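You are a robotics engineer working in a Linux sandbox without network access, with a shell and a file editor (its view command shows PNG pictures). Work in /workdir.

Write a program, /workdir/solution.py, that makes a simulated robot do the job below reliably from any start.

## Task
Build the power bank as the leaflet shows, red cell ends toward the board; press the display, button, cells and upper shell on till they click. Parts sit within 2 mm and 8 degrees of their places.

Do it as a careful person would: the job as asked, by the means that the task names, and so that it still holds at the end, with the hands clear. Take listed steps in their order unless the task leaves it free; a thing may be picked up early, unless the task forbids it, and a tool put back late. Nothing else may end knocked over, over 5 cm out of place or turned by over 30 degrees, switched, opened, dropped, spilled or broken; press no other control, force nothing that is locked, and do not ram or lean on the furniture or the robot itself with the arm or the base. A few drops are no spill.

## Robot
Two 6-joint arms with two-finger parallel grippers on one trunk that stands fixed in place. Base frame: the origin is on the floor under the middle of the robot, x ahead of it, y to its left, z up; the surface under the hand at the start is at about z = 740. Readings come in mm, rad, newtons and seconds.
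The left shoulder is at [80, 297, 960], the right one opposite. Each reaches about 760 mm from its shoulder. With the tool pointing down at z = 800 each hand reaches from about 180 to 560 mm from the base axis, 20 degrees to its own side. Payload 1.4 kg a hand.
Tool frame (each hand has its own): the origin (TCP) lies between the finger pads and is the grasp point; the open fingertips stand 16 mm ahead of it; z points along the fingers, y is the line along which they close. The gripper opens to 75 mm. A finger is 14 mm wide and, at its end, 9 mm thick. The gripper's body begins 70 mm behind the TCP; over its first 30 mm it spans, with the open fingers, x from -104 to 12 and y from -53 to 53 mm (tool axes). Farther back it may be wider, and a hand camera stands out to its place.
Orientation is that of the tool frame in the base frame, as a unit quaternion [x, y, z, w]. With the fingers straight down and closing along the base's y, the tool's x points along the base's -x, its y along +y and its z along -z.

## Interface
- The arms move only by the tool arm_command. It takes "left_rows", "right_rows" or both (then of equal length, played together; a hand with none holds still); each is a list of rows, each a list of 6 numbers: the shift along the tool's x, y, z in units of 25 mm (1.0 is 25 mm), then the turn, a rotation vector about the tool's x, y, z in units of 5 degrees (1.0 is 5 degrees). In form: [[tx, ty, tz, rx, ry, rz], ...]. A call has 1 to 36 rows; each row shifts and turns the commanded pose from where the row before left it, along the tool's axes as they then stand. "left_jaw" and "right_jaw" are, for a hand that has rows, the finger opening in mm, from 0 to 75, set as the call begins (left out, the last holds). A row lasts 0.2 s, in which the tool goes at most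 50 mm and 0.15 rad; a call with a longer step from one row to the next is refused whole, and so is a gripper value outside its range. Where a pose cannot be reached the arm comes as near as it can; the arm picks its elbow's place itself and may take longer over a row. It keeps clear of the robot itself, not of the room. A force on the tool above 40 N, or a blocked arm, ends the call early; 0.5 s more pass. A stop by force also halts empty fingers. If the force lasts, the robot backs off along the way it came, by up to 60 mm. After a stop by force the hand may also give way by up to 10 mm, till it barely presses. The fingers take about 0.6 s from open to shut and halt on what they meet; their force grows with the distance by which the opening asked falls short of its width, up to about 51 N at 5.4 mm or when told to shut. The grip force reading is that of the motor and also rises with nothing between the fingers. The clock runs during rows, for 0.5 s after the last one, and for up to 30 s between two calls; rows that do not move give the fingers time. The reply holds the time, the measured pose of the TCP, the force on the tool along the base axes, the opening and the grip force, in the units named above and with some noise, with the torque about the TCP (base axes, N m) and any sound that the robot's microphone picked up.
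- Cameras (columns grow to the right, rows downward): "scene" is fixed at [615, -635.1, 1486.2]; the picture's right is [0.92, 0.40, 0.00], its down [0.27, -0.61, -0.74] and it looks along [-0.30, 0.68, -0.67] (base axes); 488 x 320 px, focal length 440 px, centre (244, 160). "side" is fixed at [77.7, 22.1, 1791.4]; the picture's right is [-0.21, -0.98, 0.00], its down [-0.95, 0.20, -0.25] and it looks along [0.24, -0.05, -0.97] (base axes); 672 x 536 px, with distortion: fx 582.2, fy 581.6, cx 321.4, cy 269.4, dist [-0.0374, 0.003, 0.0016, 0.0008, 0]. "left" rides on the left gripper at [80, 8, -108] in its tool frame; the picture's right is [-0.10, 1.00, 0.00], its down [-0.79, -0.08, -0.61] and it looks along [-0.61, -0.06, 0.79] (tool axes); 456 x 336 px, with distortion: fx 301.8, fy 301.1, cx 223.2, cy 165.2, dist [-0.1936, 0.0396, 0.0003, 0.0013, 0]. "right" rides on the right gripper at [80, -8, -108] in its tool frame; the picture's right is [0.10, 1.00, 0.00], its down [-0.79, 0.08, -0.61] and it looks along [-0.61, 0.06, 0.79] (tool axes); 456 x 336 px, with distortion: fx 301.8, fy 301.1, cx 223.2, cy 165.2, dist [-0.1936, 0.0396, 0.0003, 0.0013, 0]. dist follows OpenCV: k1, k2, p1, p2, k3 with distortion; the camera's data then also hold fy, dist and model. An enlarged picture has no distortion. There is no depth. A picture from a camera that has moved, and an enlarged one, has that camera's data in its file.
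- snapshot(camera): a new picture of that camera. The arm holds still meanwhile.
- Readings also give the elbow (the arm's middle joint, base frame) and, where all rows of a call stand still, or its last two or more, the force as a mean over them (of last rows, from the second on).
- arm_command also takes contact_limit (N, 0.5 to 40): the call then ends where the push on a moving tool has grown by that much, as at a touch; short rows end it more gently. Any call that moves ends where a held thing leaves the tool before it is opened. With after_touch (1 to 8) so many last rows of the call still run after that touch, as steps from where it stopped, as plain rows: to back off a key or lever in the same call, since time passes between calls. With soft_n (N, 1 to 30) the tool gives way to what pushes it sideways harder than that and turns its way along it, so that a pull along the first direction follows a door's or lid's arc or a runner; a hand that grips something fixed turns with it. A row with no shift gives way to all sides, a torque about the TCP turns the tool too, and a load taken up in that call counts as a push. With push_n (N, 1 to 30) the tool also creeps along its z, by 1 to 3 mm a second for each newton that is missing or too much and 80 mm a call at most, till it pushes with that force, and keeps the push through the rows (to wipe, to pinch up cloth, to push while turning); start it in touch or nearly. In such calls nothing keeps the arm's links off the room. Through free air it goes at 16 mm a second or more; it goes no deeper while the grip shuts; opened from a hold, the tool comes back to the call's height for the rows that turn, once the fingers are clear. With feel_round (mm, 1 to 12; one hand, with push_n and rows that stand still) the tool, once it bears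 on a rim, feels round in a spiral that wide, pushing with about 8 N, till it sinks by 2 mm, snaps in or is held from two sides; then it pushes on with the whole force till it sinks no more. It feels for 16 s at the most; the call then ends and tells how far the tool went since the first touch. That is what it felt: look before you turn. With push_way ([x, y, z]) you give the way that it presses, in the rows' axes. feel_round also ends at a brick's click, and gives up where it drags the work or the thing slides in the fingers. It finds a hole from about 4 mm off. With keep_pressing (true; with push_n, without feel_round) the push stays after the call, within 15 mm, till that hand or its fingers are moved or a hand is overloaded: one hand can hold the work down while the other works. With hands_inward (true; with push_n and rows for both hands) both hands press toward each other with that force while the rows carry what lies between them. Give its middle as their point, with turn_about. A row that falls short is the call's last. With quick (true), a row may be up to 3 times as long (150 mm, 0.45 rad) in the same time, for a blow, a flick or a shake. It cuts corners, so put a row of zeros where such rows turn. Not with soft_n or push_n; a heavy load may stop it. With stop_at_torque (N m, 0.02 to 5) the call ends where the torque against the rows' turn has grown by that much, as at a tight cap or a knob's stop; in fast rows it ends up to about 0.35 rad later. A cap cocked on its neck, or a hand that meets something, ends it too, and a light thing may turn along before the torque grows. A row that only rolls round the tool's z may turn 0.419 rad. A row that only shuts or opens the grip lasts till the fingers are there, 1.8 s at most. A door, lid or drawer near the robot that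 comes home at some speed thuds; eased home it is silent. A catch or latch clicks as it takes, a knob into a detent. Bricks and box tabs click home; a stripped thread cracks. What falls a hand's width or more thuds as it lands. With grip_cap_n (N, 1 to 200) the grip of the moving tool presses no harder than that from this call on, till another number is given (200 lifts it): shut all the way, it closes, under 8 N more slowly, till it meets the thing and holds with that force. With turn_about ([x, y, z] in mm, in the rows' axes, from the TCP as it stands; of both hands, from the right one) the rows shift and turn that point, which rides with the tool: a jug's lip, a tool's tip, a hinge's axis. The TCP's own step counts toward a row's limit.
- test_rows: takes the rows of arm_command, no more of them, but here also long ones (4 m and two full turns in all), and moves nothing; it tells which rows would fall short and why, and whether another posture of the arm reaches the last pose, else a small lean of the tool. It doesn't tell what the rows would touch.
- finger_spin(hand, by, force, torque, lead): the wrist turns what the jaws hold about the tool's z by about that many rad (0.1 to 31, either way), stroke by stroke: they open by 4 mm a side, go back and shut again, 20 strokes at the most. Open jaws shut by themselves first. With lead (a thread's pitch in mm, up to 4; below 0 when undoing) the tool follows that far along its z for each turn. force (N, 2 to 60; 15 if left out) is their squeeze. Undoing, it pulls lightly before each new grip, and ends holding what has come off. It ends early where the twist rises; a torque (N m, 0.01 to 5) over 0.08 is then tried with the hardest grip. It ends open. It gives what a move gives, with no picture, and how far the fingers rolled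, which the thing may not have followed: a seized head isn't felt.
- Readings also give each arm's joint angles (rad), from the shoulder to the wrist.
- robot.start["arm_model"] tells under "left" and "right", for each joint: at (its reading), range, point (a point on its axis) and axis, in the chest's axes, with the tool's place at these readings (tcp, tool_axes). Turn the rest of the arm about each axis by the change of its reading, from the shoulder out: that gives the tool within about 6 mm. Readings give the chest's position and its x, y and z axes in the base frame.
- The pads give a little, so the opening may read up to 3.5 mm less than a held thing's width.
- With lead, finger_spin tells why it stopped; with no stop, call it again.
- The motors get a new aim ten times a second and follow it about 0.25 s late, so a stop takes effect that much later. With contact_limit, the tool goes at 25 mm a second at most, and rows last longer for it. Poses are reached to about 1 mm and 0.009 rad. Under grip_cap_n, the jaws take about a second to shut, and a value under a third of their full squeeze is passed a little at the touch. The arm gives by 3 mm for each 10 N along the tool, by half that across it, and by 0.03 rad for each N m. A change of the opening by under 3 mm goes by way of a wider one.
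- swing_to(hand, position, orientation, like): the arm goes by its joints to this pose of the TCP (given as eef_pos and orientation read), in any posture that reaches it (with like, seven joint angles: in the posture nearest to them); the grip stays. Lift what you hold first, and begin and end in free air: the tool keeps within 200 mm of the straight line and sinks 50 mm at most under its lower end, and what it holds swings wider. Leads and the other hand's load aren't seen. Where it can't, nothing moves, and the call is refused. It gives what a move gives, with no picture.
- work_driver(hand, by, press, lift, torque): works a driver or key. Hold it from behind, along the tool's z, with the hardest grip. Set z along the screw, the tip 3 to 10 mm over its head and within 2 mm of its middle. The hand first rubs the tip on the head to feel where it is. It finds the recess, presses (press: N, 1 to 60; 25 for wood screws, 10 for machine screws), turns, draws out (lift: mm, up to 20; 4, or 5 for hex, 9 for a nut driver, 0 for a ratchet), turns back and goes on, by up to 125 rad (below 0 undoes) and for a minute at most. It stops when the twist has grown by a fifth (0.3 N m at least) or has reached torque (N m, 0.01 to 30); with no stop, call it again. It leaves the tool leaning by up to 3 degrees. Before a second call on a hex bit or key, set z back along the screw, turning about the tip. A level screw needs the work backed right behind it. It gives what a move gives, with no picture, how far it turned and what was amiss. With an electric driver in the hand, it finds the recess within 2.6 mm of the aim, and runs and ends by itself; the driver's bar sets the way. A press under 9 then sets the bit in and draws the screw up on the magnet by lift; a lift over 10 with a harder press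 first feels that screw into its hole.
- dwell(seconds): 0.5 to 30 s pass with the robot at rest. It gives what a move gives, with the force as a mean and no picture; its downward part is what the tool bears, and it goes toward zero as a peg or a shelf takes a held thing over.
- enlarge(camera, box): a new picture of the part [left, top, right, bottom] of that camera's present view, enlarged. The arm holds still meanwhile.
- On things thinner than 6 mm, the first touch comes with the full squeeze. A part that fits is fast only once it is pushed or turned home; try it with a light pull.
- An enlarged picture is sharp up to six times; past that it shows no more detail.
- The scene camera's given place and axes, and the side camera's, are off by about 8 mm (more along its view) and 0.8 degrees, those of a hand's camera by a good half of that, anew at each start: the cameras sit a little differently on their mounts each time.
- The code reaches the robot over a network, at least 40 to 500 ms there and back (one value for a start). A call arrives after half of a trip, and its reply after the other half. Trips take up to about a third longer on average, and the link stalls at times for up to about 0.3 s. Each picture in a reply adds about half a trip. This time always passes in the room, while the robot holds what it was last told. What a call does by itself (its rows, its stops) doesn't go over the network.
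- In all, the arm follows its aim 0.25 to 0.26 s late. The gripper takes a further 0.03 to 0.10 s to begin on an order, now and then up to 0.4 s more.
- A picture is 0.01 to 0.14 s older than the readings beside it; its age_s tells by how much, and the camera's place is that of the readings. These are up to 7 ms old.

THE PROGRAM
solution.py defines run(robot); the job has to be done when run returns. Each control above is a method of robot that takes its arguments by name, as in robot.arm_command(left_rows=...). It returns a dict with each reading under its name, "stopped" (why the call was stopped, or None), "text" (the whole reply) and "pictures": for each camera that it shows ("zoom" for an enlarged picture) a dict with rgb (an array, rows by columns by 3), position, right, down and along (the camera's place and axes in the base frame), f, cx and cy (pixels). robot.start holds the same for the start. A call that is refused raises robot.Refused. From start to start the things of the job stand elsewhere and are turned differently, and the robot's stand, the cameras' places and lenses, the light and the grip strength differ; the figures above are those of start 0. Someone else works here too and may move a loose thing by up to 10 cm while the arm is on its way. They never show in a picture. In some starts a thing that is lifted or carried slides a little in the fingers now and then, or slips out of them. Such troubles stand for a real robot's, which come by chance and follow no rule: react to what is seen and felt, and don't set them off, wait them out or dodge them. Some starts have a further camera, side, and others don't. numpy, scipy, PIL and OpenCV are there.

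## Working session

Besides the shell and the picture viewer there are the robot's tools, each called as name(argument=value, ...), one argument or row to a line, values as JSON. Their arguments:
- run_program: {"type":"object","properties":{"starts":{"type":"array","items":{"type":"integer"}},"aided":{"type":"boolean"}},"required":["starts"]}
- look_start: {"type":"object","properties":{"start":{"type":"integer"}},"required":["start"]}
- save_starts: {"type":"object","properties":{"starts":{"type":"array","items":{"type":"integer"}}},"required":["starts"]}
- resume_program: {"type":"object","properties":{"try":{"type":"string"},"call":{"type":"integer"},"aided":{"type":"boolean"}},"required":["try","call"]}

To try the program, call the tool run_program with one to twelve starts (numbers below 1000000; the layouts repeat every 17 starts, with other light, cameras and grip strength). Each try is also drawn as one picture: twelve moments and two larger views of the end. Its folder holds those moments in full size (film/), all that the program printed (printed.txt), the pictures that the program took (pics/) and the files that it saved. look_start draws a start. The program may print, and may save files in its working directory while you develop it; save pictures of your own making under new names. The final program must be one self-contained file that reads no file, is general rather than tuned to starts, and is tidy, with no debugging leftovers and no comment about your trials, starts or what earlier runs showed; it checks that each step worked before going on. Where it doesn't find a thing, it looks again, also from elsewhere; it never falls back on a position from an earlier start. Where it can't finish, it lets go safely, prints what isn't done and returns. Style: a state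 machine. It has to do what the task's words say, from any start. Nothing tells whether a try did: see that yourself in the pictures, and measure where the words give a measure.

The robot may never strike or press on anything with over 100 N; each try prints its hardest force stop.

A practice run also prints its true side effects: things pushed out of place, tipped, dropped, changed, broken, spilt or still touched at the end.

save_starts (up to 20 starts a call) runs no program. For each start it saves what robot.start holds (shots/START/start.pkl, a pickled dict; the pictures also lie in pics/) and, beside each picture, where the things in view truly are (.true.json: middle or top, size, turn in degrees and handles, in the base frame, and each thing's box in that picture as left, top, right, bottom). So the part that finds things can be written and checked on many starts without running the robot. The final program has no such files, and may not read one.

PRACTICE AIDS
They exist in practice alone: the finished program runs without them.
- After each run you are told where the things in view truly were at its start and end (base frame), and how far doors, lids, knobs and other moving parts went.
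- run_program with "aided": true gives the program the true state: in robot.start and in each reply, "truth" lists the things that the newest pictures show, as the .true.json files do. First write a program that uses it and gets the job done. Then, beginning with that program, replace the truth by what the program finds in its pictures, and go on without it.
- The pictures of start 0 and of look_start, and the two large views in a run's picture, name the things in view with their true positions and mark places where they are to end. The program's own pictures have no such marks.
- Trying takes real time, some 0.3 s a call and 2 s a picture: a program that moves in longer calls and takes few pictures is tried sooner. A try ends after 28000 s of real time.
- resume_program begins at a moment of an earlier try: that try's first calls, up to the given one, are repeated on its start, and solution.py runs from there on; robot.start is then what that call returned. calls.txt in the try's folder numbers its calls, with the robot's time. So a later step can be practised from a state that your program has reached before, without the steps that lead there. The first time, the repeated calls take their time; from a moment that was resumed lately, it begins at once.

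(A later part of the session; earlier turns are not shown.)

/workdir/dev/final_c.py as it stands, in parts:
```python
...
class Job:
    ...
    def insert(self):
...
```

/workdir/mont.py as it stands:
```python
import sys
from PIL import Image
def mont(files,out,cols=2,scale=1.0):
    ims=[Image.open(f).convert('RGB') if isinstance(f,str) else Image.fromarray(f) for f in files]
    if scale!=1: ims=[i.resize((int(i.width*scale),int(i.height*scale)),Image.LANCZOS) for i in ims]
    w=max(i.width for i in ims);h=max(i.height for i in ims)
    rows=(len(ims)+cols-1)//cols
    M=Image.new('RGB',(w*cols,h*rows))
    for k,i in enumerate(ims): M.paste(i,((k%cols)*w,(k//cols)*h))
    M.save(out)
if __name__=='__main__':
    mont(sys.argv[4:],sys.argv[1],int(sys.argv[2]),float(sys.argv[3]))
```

run_program(
  starts=[713,724,725,726,727,728,729,730,731,732,733],
  aided=false,
)

```text
start 713: the program ran to its end; ended at 1538 s after 748 calls; force stops 0; side effects: none; picture: runs/057_start713/film.png
truly, at the start (base frame, mm): white lower shell middle [275.0, -23.0, 747.0], turned -101.0 degrees; black contact bar middle [421.0, -160.0, 742.0], turned 79.0 degrees; yellow torch module middle [203.0, 141.0, 748.0], turned 102.0 degrees; green charger board middle [533.0, 82.0, 744.0], turned -164.0 degrees; blue charge display middle [494.0, 185.0, 749.0], turned -108.0 degrees; red button cap middle [249.0, 158.0, 748.0], turned -49.0 degrees; purple cell middle [462.0, 87.0, 752.0], turned 79.0 degrees; purple cell middle [305.0, -156.0, 749.0], turned -165.0 degrees; purple cell middle [273.0, 145.0, 749.0], turned 107.0 degrees; purple cell middle [484.0, -199.0, 749.0], turned 2.0 degrees; grey upper shell middle [301.0, 327.0, 748.0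], turned 44.0 degrees; red banana plug middle [379.0, -328.0, 745.0], turned -90.0 degrees; red test lead middle [270.0, -360.0, 743.0]; red banana plug middle [379.0, -392.0, 745.0], turned -90.0 degrees; leaflet middle [682.0, 43.0, 873.0], turned -91.0 degrees
truly, at the end (base frame, mm): white lower shell middle [275.0, -23.0, 747.0], turned -100.0 degrees; black contact bar middle [277.0, -14.0, 750.0], turned 80.0 degrees; yellow torch module middle [291.0, 61.0, 751.0], turned -100.0 degrees; green charger board middle [261.0, -99.0, 749.0], turned -100.0 degrees; blue charge display middle [255.0, -90.0, 754.0], turned -100.0 degrees; red button cap middle [275.0, -94.0, 757.0], turned 30.0 degrees; purple cell middle [260.0, -47.0, 752.0], turned -101.0 degrees; purple cell middle [295.0, 19.0, 752.0], turned -100.0 degrees; purple cell middle [273.0, 23.0, 752.0], turned -100.0 degrees; purple cell middle [282.0, -51.0, 752.0], turned -100.0 degrees; grey upper shell middle [275.0, -23.0, 755.0], turned -100.0 degrees
The power bank is built.

start 724: the program ran to its end; ended at 1166 s after 596 calls; force stops 0; side effects: none; picture: runs/057_start724/film.png
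truly, at the start (base frame, mm): white lower shell middle [339.0, -6.0, 747.0], turned -1.0 degrees; black contact bar middle [548.0, 92.0, 751.0], turned -178.0 degrees; yellow torch module middle [405.0, 158.0, 748.0], turned -10.0 degrees; green charger board middle [322.0, 67.0, 744.0], turned 76.0 degrees; blue charge display middle [349.0, -78.0, 747.0], turned -58.0 degrees; red button cap middle [513.0, 39.0, 751.0], turned -163.0 degrees; purple cell middle [290.0, 291.0, 749.0], turned -73.0 degrees; purple cell middle [463.0, 313.0, 749.0], turned -28.0 degrees; purple cell middle [333.0, 171.0, 749.0], turned -75.0 degrees; purple cell middle [447.0, -182.0, 752.0], turned -6.0 degrees; grey upper shell middle [353.0, 340.0, 748.0], turned 88.0 degrees
truly, at the end (base frame, mm): white lower shell middle [342.0, -18.0, 747.0], turned -1.0 degrees; black contact bar middle [333.0, -18.0, 750.0], turned 179.0 degrees; yellow torch module middle [257.0, -17.0, 751.0], turned -1.0 degrees; green charger board middle [419.0, -20.0, 749.0], turned -1.0 degrees; blue charge display middle [411.0, -27.0, 754.0], turned -2.0 degrees; red button cap middle [412.0, -7.0, 757.0], turned -106.0 degrees; purple cell middle [297.0, -28.0, 752.0], turned -1.0 degrees; purple cell middle [297.0, -6.0, 752.0], turned -1.0 degrees; purple cell middle [369.0, -7.0, 752.0], turned -1.0 degrees; purple cell middle [369.0, -29.0, 752.0], turned -1.0 degrees; grey upper shell middle [342.0, -18.0, 755.0], turned -1.0 degrees; red test lead middle [370.0, -410.0, 743.0]
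Interrupted: the left arm was stopped: stopped in row 8 (left hand): the held thing left the tool; the commanded pose is now the measured one
The power bank is built.

start 725: the program ran to its end; ended at 1982 s after 988 calls; force stops 0; side effects: none; picture: runs/057_start725/film.png
truly, at the start (base frame, mm): white lower shell middle [434.0, 11.0, 747.0], turned -134.0 degrees; black contact bar middle [678.0, -113.0, 748.0], turned -10.0 degrees; yellow torch module middle [323.0, -88.0, 748.0], turned 55.0 degrees; green charger board middle [553.0, -222.0, 746.0], turned 104.0 degrees; blue charge display middle [478.0, -77.0, 750.0], turned -40.0 degrees; red button cap middle [598.0, -81.0, 751.0], turned 119.0 degrees; purple cell middle [615.0, -146.0, 752.0], turned -145.0 degrees; purple cell middle [385.0, -291.0, 752.0], turned -174.0 degrees; purple cell middle [556.0, 125.0, 749.0], turned -134.0 degrees; purple cell middle [465.0, -207.0, 752.0], turned 53.0 degrees; grey upper shell middle [508.0, 187.0, 748.0], turned -133.0 degrees; red banana plug middle [213.0, -394.0, 745.0], turned -135.0 degrees; red banana plug middle [168.0, -440.0, 745.0], turned -135.0 degrees; wiring chart middle [292.0, -802.0, 873.0], turned -135.0 degrees; red test lead middle [113.0, -340.0, 743.0]
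truly, at the end (base frame, mm): white lower shell middle [404.0, 45.0, 747.0], turned -134.0 degrees; black contact bar middle [411.0, 52.0, 750.0], turned 46.0 degrees; yellow torch module middle [464.0, 106.0, 751.0], turned -134.0 degrees; green charger board middle [351.0, -9.0, 749.0], turned -134.0 degrees; blue charge display middle [351.0, 1.0, 754.0], turned -133.0 degrees; red button cap middle [366.0, -13.0, 757.0], turned 141.0 degrees; purple cell middle [378.0, 34.0, 752.0], turned -134.0 degrees; purple cell middle [428.0, 86.0, 752.0], turned -134.0 degrees; purple cell middle [394.0, 19.0, 752.0], turned -134.0 degrees; purple cell middle [444.0, 70.0, 752.0], turned -134.0 degrees; grey upper shell middle [404.0, 45.0, 755.0], turned -134.0 degrees; red banana plug middle [213.0, -394.0, 745.0], turned -135.0 degrees
The power bank is built.

start 726: the program ran to its end; ended at 1586 s after 697 calls; force stops 0; side effects: none; picture: runs/057_start726/film.png
truly, at the start (base frame, mm): white lower shell middle [295.0, -72.0, 747.0], turned -94.0 degrees; black contact bar middle [446.0, 87.0, 748.0], turned 125.0 degrees; yellow torch module middle [493.0, 111.0, 748.0], turned 20.0 degrees; green charger board middle [317.0, -237.0, 744.0], turned -103.0 degrees; blue charge display middle [394.0, -321.0, 747.0], turned -167.0 degrees; red button cap middle [593.0, 26.0, 751.0], turned 90.0 degrees; purple cell middle [499.0, -112.0, 752.0], turned 122.0 degrees; purple cell middle [600.0, -72.0, 752.0], turned -11.0 degrees; purple cell middle [492.0, 211.0, 749.0], turned 13.0 degrees; purple cell middle [565.0, -147.0, 749.0], turned 49.0 degrees; grey upper shell middle [614.0, 190.0, 748.0], turned -143.0 degrees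; red banana plug middle [213.0, -324.0, 745.0], turned -135.0 degrees; red test lead middle [113.0, -269.0, 743.0]; red banana plug middle [168.0, -369.0, 745.0], turned -135.0 degrees
truly, at the end (base frame, mm): white lower shell middle [295.0, -71.0, 747.0], turned -94.0 degrees; black contact bar middle [295.0, -61.0, 750.0], turned 86.0 degrees; yellow torch module middle [301.0, 15.0, 751.0], turned -94.0 degrees; green charger board middle [290.0, -147.0, 749.0], turned -94.0 degrees; blue charge display middle [283.0, -139.0, 754.0], turned -94.0 degrees; red button cap middle [303.0, -140.0, 757.0], turned -150.0 degrees; purple cell middle [309.0, -26.0, 752.0], turned -94.0 degrees; purple cell middle [282.0, -97.0, 752.0], turned -94.0 degrees; purple cell middle [287.0, -25.0, 752.0], turned -94.0 degrees; purple cell middle [304.0, -98.0, 752.0], turned -94.0 degrees; grey upper shell middle [295.0, -71.0, 755.0], turned -94.0 degrees; red banana plug middle [213.0, -324.0, 745.0], turned -135.0 degrees; red banana plug middle [168.0, -369.0, 745.0], turned -135.0 degrees
The power bank is built.

start 727: the program ran to its end; ended at 1378 s after 715 calls; force stops 0; side effects: none; picture: runs/057_start727/film.png
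truly, at the start (base frame, mm): white lower shell middle [328.0, -134.0, 747.0], turned -136.0 degrees; black contact bar middle [264.0, -94.0, 748.0], turned 160.0 degrees; yellow torch module middle [478.0, -199.0, 751.0], turned 49.0 degrees; green charger board middle [225.0, -345.0, 744.0], turned -104.0 degrees; blue charge display middle [450.0, -160.0, 750.0], turned -73.0 degrees; red button cap middle [589.0, -104.0, 751.0], turned 24.0 degrees; purple cell middle [508.0, -27.0, 751.0], turned 172.0 degrees; purple cell middle [202.0, -213.0, 749.0], turned -127.0 degrees; purple cell middle [383.0, 34.0, 749.0], turned 139.0 degrees; purple cell middle [288.0, -220.0, 749.0], turned 44.0 degrees; grey upper shell middle [581.0, 121.0, 748.0], turned 14.0 degrees; leaflet middle [594.0, -398.0, 873.0], turned -150.0 degrees; red banana plug middle [142.0, -465.0, 745.0], turned -135.0 degrees; red banana plug middle [97.0, -510.0, 745.0], turned -135.0 degrees
truly, at the end (base frame, mm): white lower shell middle [329.0, -144.0, 747.0], turned -134.0 degrees; black contact bar middle [336.0, -137.0, 750.0], turned 46.0 degrees; yellow torch module middle [389.0, -82.0, 751.0], turned -134.0 degrees; green charger board middle [276.0, -198.0, 749.0], turned -134.0 degrees; blue charge display middle [276.0, -187.0, 754.0], turned -134.0 degrees; red button cap middle [290.0, -201.0, 757.0], turned -54.0 degrees; purple cell middle [369.0, -119.0, 752.0], turned -134.0 degrees; purple cell middle [319.0, -171.0, 752.0], turned -134.0 degrees; purple cell middle [353.0, -104.0, 752.0], turned -134.0 degrees; purple cell middle [303.0, -155.0, 752.0], turned -134.0 degrees; grey upper shell middle [329.0, -144.0, 755.0], turned -134.0 degrees
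The power bank is built.

start 728: the program ran to its end; ended at 1259 s after 640 calls; force stops 0; side effects: none; picture: runs/057_start728/film.png
truly, at the start (base frame, mm): white lower shell middle [277.0, 0.0, 747.0], turned -75.0 degrees; black contact bar middle [465.0, -266.0, 748.0], turned 173.0 degrees; yellow torch module middle [327.0, -134.0, 748.0], turned -68.0 degrees; green charger board middle [457.0, -31.0, 747.0], turned -139.0 degrees; blue charge display middle [324.0, -251.0, 747.0], turned 149.0 degrees; red button cap middle [470.0, 275.0, 748.0], turned -52.0 degrees; purple cell middle [510.0, 177.0, 752.0], turned 91.0 degrees; purple cell middle [462.0, -115.0, 752.0], turned 168.0 degrees; purple cell middle [534.0, 236.0, 752.0], turned -2.0 degrees; purple cell middle [414.0, 328.0, 749.0], turned 106.0 degrees; grey upper shell middle [306.0, 238.0, 748.0], turned 67.0 degrees; red test lead middle [320.0, -410.0, 743.0]; red banana plug middle [430.0, -378.0, 745.0], turned -90.0 degrees; leaflet middle [691.0, 32.0, 873.0], turned -90.0 degrees
truly, at the end (base frame, mm): white lower shell middle [270.0, -3.0, 747.0], turned -76.0 degrees; black contact bar middle [267.0, 6.0, 750.0], turned -75.0 degrees; yellow torch module middle [249.0, 80.0, 751.0], turned -76.0 degrees; green charger board middle [289.0, -77.0, 749.0], turned -76.0 degrees; blue charge display middle [280.0, -72.0, 754.0], turned -76.0 degrees; red button cap middle [300.0, -67.0, 757.0], turned -120.0 degrees; purple cell middle [248.0, 38.0, 752.0], turned -76.0 degrees; purple cell middle [269.0, 44.0, 752.0], turned -76.0 degrees; purple cell middle [287.0, -26.0, 752.0], turned -76.0 degrees; purple cell middle [266.0, -31.0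, 752.0], turned -76.0 degrees; grey upper shell middle [270.0, -3.0, 755.0], turned -76.0 degrees; red test lead middle [320.0, -410.0, 743.0]; red banana plug middle [430.0, -378.0, 745.0], turned -90.0 degrees
The power bank is built.

start 729: the program ran to its end; ended at 1868 s after 904 calls; force stops 0; side effects: none; picture: runs/057_start729/film.png
truly, at the start (base frame, mm): white lower shell middle [491.0, 150.0, 747.0], turned 85.0 degrees; black contact bar middle [704.0, -41.0, 750.0], turned -45.0 degrees; yellow torch module middle [489.0, 2.0, 748.0], turned -134.0 degrees; green charger board middle [606.0, 48.0, 747.0], turned -80.0 degrees; blue charge display middle [595.0, 143.0, 750.0], turned 130.0 degrees; red button cap middle [639.0, 111.0, 751.0], turned -109.0 degrees; purple cell middle [547.0, 432.0, 749.0], turned -97.0 degrees; purple cell middle [503.0, -78.0, 749.0], turned -13.0 degrees; purple cell middle [393.0, 276.0, 749.0], turned 41.0 degrees; purple cell middle [409.0, 191.0, 749.0], turned 74.0 degrees; grey upper shell middle [412.0, 425.0, 748.0], turned 118.0 degrees; red test lead middle [470.0, -310.0, 743.0]; red banana plug middle [580.0, -342.0, 745.0], turned -90.0 degrees; black banana plug middle [580.0, -408.0, 745.0], turned -90.0 degrees; red banana plug middle [580.0, -278.0, 745.0], turned -90.0 degrees
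truly, at the end (base frame, mm): white lower shell middle [502.0, 147.0, 747.0], turned 85.0 degrees; black contact bar middle [502.0, 138.0, 750.0], turned 85.0 degrees; yellow torch module middle [495.0, 62.0, 751.0], turned 84.0 degrees; green charger board middle [510.0, 223.0, 749.0], turned 84.0 degrees; blue charge display middle [516.0, 215.0, 754.0], turned 85.0 degrees; red button cap middle [496.0, 217.0, 757.0], turned -158.0 degrees; purple cell middle [516.0, 173.0, 752.0], turned 84.0 degrees; purple cell middle [494.0, 175.0, 752.0], turned 85.0 degrees; purple cell middle [509.0, 101.0, 752.0], turned 85.0 degrees; purple cell middle [487.0, 103.0, 752.0], turned 85.0 degrees; grey upper shell middle [502.0, 147.0, 755.0], turned 85.0 degrees
The power bank is built.

start 730: the program ran to its end; ended at 1524 s after 639 calls; force stops 0; side effects: none; picture: runs/057_start730/film.png
truly, at the start (base frame, mm): white lower shell middle [275.0, -23.0, 747.0], turned -101.0 degrees; black contact bar middle [421.0, -160.0, 742.0], turned 79.0 degrees; yellow torch module middle [203.0, 141.0, 748.0], turned 102.0 degrees; green charger board middle [533.0, 82.0, 744.0], turned -164.0 degrees; blue charge display middle [494.0, 185.0, 749.0], turned -108.0 degrees; red button cap middle [249.0, 158.0, 748.0], turned -49.0 degrees; purple cell middle [462.0, 87.0, 752.0], turned 79.0 degrees; purple cell middle [305.0, -156.0, 749.0], turned -165.0 degrees; purple cell middle [273.0, 145.0, 749.0], turned 107.0 degrees; purple cell middle [484.0, -199.0, 749.0], turned 2.0 degrees; grey upper shell middle [301.0, 327.0, 748.0], turned 44.0 degrees; red test lead middle [270.0, -360.0, 743.0]; red banana plug middle [379.0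, -392.0, 745.0], turned -90.0 degrees; red banana plug middle [379.0, -328.0, 745.0], turned -90.0 degrees; black banana plug middle [380.0, -458.0, 745.0], turned -90.0 degrees
truly, at the end (base frame, mm): white lower shell middle [274.0, -25.0, 747.0], turned -101.0 degrees; black contact bar middle [275.0, -16.0, 750.0], turned -101.0 degrees; yellow torch module middle [289.0, 59.0, 751.0], turned -101.0 degrees; green charger board middle [259.0, -101.0, 749.0], turned -101.0 degrees; blue charge display middle [254.0, -92.0, 754.0], turned -101.0 degrees; red button cap middle [273.0, -96.0, 757.0], turned 34.0 degrees; purple cell middle [258.0, -49.0, 752.0], turned -101.0 degrees; purple cell middle [271.0, 21.0, 752.0], turned -101.0 degrees; purple cell middle [293.0, 17.0, 752.0], turned -101.0 degrees; purple cell middle [280.0, -53.0, 752.0], turned -100.0 degrees; grey upper shell middle [274.0, -25.0, 755.0], turned -101.0 degrees; red banana plug middle [379.0, -328.0, 745.0], turned -90.0 degrees; red test lead middle [270.0, -360.0, 743.0]; red banana plug middle [379.0, -392.0, 745.0], turned -90.0 degrees
The power bank is built.

start 731: the program ran to its end; ended at 1795 s after 807 calls; force stops 0; side effects: none; picture: runs/057_start731/film.png
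truly, at the start (base frame, mm): white lower shell middle [291.0, -83.0, 747.0], turned -114.0 degrees; black contact bar middle [553.0, 36.0, 744.0], turned 0.0 degrees; yellow torch module middle [435.0, 43.0, 751.0], turned 63.0 degrees; green charger board middle [380.0, 233.0, 746.0], turned -154.0 degrees; blue charge display middle [491.0, -74.0, 750.0], turned 47.0 degrees; red button cap middle [223.0, 167.0, 748.0], turned -58.0 degrees; purple cell middle [290.0, 221.0, 749.0], turned 165.0 degrees; purple cell middle [381.0, 158.0, 751.0], turned -175.0 degrees; purple cell middle [511.0, 203.0, 752.0], turned -150.0 degrees; purple cell middle [272.0, 325.0, 749.0], turned -97.0 degrees; grey upper shell middle [329.0, 409.0, 748.0], turned -6.0 degrees; red test lead middle [320.0, -360.0, 743.0]; red banana plug middle [429.0, -392.0, 745.0], turned -90.0 degrees; black banana plug middle [430.0, -458.0, 745.0], turned -90.0 degrees; red banana plug middle [429.0, -328.0, 745.0], turned -90.0 degrees
truly, at the end (base frame, mm): white lower shell middle [287.0, -81.0, 747.0], turned -111.0 degrees; black contact bar middle [291.0, -72.0, 750.0], turned 69.0 degrees; yellow torch module middle [318.0, -1.0, 751.0], turned -112.0 degrees; green charger board middle [260.0, -151.0, 749.0], turned -111.0 degrees; blue charge display middle [256.0, -142.0, 754.0], turned -112.0 degrees; red button cap middle [274.0, -150.0, 757.0], turned -132.0 degrees; purple cell middle [288.0, -109.0, 752.0], turned -111.0 degrees; purple cell middle [314.0, -43.0, 752.0], turned -112.0 degrees; purple cell middle [267.0, -101.0, 752.0], turned -112.0 degrees; purple cell middle [293.0, -34.0, 752.0], turned -111.0 degrees; grey upper shell middle [287.0, -81.0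, 755.0], turned -112.0 degrees; red test lead middle [320.0, -360.0, 743.0]; red banana plug middle [429.0, -328.0, 745.0], turned -90.0 degrees; red banana plug middle [429.0, -392.0, 745.0], turned -90.0 degrees
The power bank is built.

start 732: the program ran to its end; ended at 1761 s after 856 calls; force stops 0; side effects: none; picture: runs/057_start732/film.png
truly, at the start (base frame, mm): white lower shell middle [349.0, -147.0, 747.0], turned -82.0 degrees; black contact bar middle [502.0, 121.0, 751.0], turned -130.0 degrees; yellow torch module middle [544.0, 15.0, 751.0], turned -92.0 degrees; green charger board middle [604.0, -37.0, 746.0], turned -24.0 degrees; blue charge display middle [598.0, 15.0, 749.0], turned 51.0 degrees; red button cap middle [548.0, 122.0, 751.0], turned -168.0 degrees; purple cell middle [369.0, 188.0, 749.0], turned -71.0 degrees; purple cell middle [382.0, 56.0, 749.0], turned -103.0 degrees; purple cell middle [422.0, 193.0, 749.0], turned -91.0 degrees; purple cell middle [313.0, 126.0, 749.0], turned -104.0 degrees; grey upper shell middle [417.0, 357.0, 748.0], turned 21.0 degrees; red test lead middle [370.0, -410.0, 743.0]; black banana plug middle [480.0, -508.0, 745.0], turned -90.0 degrees; red banana plug middle [480.0, -442.0, 745.0], turned -90.0 degrees; red banana plug middle [480.0, -378.0, 745.0], turned -90.0 degrees
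truly, at the end (base frame, mm): white lower shell middle [347.0, -147.0, 747.0], turned -82.0 degrees; black contact bar middle [346.0, -137.0, 750.0], turned 98.0 degrees; yellow torch module middle [335.0, -62.0, 751.0], turned -82.0 degrees; green charger board middle [358.0, -223.0, 749.0], turned -82.0 degrees; blue charge display middle [350.0, -217.0, 754.0], turned -82.0 degrees; red button cap middle [369.0, -214.0, 757.0], turned 23.0 degrees; purple cell middle [362.0, -172.0, 752.0], turned -82.0 degrees; purple cell middle [330.0, -104.0, 752.0], turned -82.0 degrees; purple cell middle [340.0, -175.0, 752.0], turned -82.0 degrees; purple cell middle [352.0, -101.0, 752.0], turned -82.0 degrees; grey upper shell middle [347.0, -147.0, 755.0], turned -82.0 degrees; red test lead middle [370.0, -410.0, 743.0]
Interrupted: the left arm was stopped: stopped in row 11 (left hand): the held thing left the tool; the commanded pose is now the measured one
The power bank is built.

start 733: the program ran to its end; ended at 1380 s after 700 calls; force stops 0; side effects: none; picture: runs/057_start733/film.png
truly, at the start (base frame, mm): white lower shell middle [315.0, 25.0, 747.0], turned -90.0 degrees; black contact bar middle [371.0, -212.0, 748.0], turned -145.0 degrees; yellow torch module middle [345.0, -143.0, 748.0], turned 169.0 degrees; green charger board middle [487.0, -149.0, 747.0], turned 102.0 degrees; blue charge display middle [509.0, 67.0, 750.0], turned -28.0 degrees; red button cap middle [574.0, -142.0, 748.0], turned 50.0 degrees; purple cell middle [388.0, 109.0, 752.0], turned 2.0 degrees; purple cell middle [486.0, -68.0, 752.0], turned -109.0 degrees; purple cell middle [361.0, -18.0, 749.0], turned -110.0 degrees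; purple cell middle [264.0, -138.0, 749.0], turned -56.0 degrees; grey upper shell middle [284.0, 285.0, 748.0], turned -68.0 degrees; red test lead middle [320.0, -410.0, 743.0]; red banana plug middle [430.0, -442.0, 745.0], turned -90.0 degrees; red banana plug middle [430.0, -378.0, 745.0], turned -90.0 degrees; black banana plug middle [430.0, -508.0, 745.0], turned -90.0 degrees
truly, at the end (base frame, mm): white lower shell middle [313.0, 24.0, 747.0], turned -90.0 degrees; black contact bar middle [312.0, 33.0, 750.0], turned -90.0 degrees; yellow torch module middle [312.0, 110.0, 751.0], turned -90.0 degrees; green charger board middle [314.0, -52.0, 749.0], turned -90.0 degrees; blue charge display middle [307.0, -45.0, 754.0], turned -90.0 degrees; red button cap middle [327.0, -45.0, 757.0], turned 148.0 degrees; purple cell middle [302.0, -3.0, 752.0], turned -90.0 degrees; purple cell middle [301.0, 69.0, 752.0], turned -90.0 degrees; purple cell middle [324.0, -3.0, 752.0], turned -90.0 degrees; purple cell middle [323.0, 69.0, 752.0], turned -89.0 degrees; grey upper shell middle [313.0, 24.0, 755.0], turned -90.0 degrees; red test lead middle [320.0, -410.0, 743.0]; red banana plug middle [430.0, -378.0, 745.0], turned -90.0 degrees
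Interrupted: the left arm was stopped: stopped in row 21 (left hand): the held thing left the tool; the commanded pose is now the measured one
The power bank is built.
```

```bash
cd /workdir; cmp solution.py dev/final_c.py && cmp solution.py runs/057_start724/solution.py && echo same; rm -f tmp/*; python3 - <<'E'
import numpy as np,sys,glob,os,json
sys.path.insert(0,'.')
from mont import mont
from PIL import Image
# order: lower, bar, torch, board, display, button, 4 cells, upper
D={713:[(275,-23,-100),(277,-14,80),(291,61,-100),(261,-99,-100),(255,-90,-100),(275,-94,0),(260,-47,-101),(295,19,-100),(273,23,-100),(282,-51,-100),(275,-23,-100)],
724:[(342,-18,-1),(333,-18,179),(257,-17,-1),(419,-20,-1),(411,-27,-2),(412,-7,0),(297,-28,-1),(297,-6,-1),(369,-7,-1),(369,-29,-1),(342,-18,-1)],
725:[(404,45,-134),(411,52,46),(464,106,-134),(351,-9,-134),(351,1,-133),(366,-13,0),(378,34,-134),(428,86,-134),(394,19,-134),(444,70,-134),(404,45,-134)],
726:[(295,-71,-94),(295,-61,86),(301,15,-94),(290,-147,-94),(283,-139,-94),(303,-140,0),(309,-26,-94),(282,-97,-94),(287,-25,-94),(304,-98,-94),(295,-71,-94)],
727:[(329,-144,-134),(336,-137,46),(389,-82,-134),(276,-198,-134),(276,-187,-134),(290,-201,0),(369,-119,-134),(319,-171,-134),(353,-104,-134),(303,-155,-134),(329,-144,-134)],
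728:[(270,-3,-76),(267,6,-75),(249,80,-76),(289,-77,-76),(280,-72,-76),(300,-67,0),(248,38,-76),(269,44,-76),(287,-26,-76),(266,-31,-76),(270,-3,-76)],
729:[(502,147,85),(502,138,85),(495,62,84),(510,223,84),(516,215,85),(496,217,0),(516,173,84),(494,175,85),(509,101,85),(487,103,85),(502,147,85)],
730:[(274,-25,-101),(275,-16,-101),(289,59,-101),(259,-101,-101),(254,-92,-101),(273,-96,0),(258,-49,-101),(271,21,-101),(293,17,-101),(280,-53,-100),(274,-25,-101)],
731:[(287,-81,-111),(291,-72,69),(318,-1,-112),(260,-151,-111),(256,-142,-112),(274,-150,0),(288,-109,-111),(314,-43,-112),(267,-101,-112),(293,-34,-111),(287,-81,-112)],
732:[(347,-147,-82),(346,-137,98),(335,-62,-82),(358,-223,-82),(350,-217,-82),(369,-214,0),(362,-172,-82),(330,-104,-82),(340,-175,-82),(352,-101,-82),(347,-147,-82)],
733:[(313,24,-90),(312,33,-90),(312,110,-90),(314,-52,-90),(307,-45,-90),(327,-45,0),(302,-3,-90),(301,69,-90),(324,-3,-90),(323,69,-89),(313,24,-90)]}
C=[(x,y) for x in(-45.1,26.5) for y in(-11.1,11.1)]
S=[[(0,0)],[(-9.4,0)],[(-85.5,0)],[(76.5,0)],[(69.3,-7.1)],[(69.3,13)],C,C,C,C,[(0,0)]]
for n,L in D.items():
    x,y,a=L[0];c,s=np.cos(np.radians(a)),np.sin(np.radians(a));e=[];t=[]
    for k,((px,py,pa),seats) in enumerate(zip(L,S)):
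        p=np.array([c*(px-x)+s*(py-y),-s*(px-x)+c*(py-y)]);e.append(np.linalg.norm(np.array(seats)-p,axis=1).min())
        m=180 if k in(1,4) else 360
        if k!=5:t.append(abs((pa-a+m/2)%m-m/2))
    print(n,'worst mm %.1f'%max(e),'deg',max(t))
ims=[np.array(Image.open(f'runs/057_start{n}/film.png').convert('RGB').crop((15,600,625,1000))) for n in D]
mont(ims,'tmp/ends.png',4,0.62)
fs=sorted(glob.glob('runs/057_start713/pics/*_zoom.png'),key=lambda f:int(os.path.basename(f).split('_')[0]))
mont(fs[-24:],'tmp/m.png',6,0.55)
E
```

```text
same
713 worst mm 1.3 deg 1.0
724 worst mm 0.9 deg 1.0
725 worst mm 1.2 deg 1.0
726 worst mm 1.0 deg 0.0
727 worst mm 1.9 deg 0.0
728 worst mm 1.0 deg 1.0
729 worst mm 1.3 deg 1.0
730 worst mm 1.3 deg 1.0
731 worst mm 1.5 deg 1.0
732 worst mm 0.8 deg 0.0
733 worst mm 1.1 deg 1.0
```

View /workdir/tmp/ends.png

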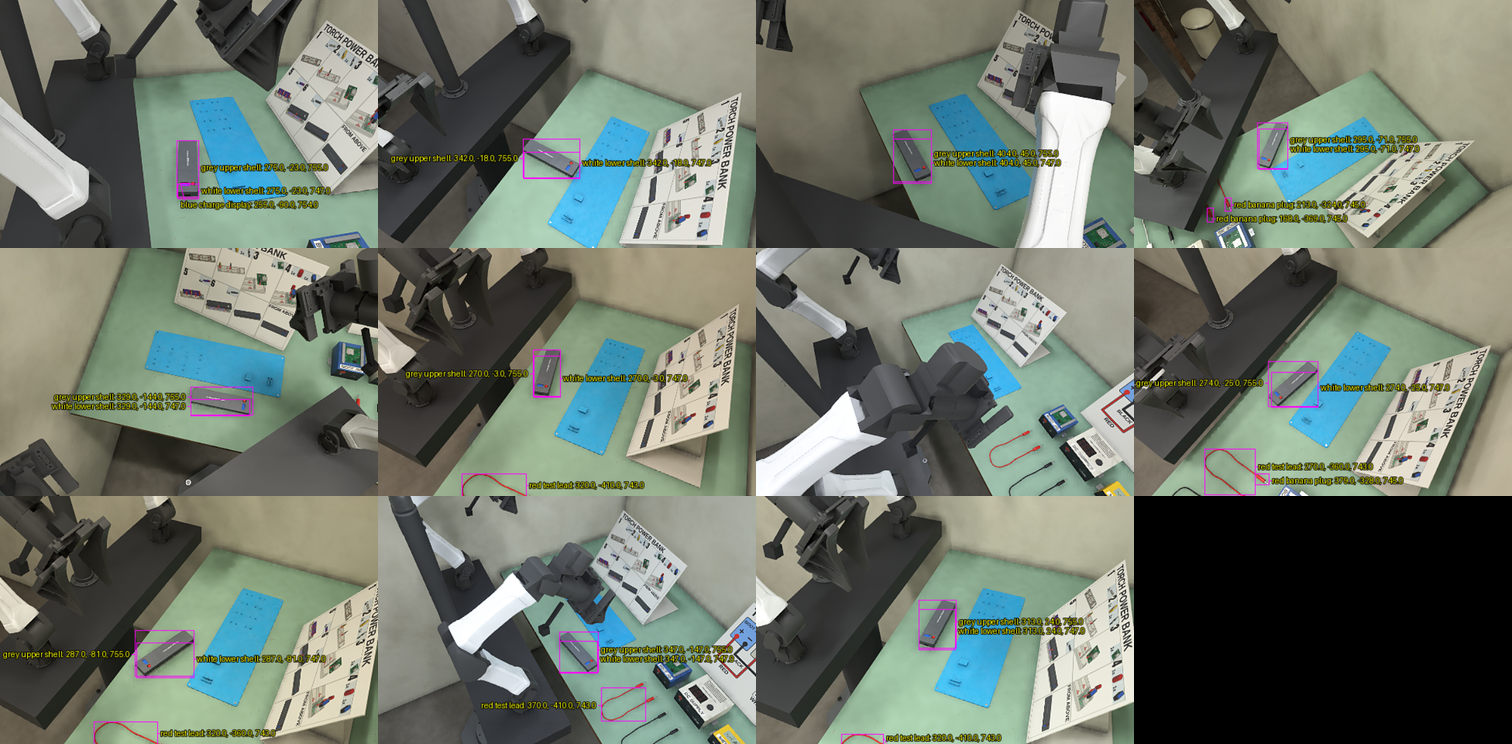

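View /workdir/tmp/m.png

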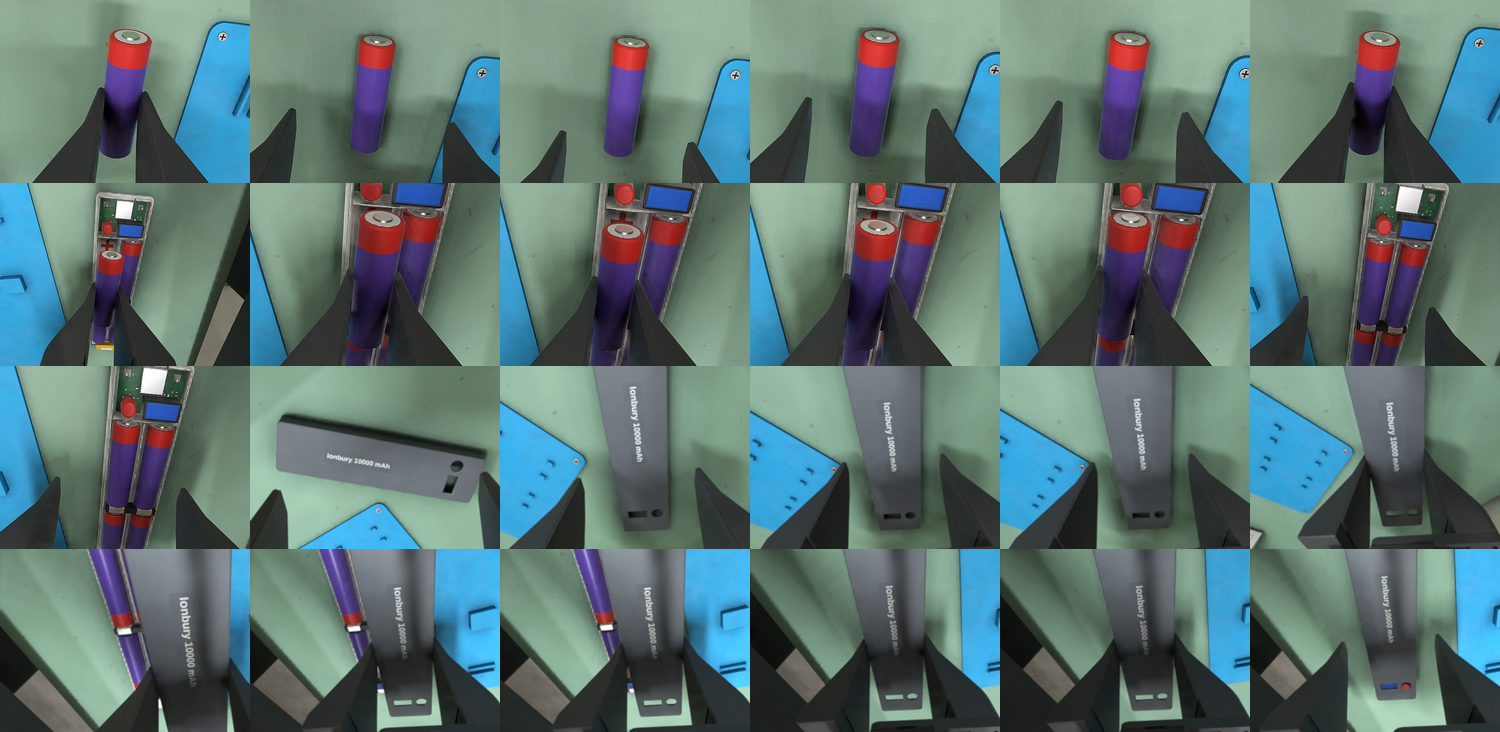

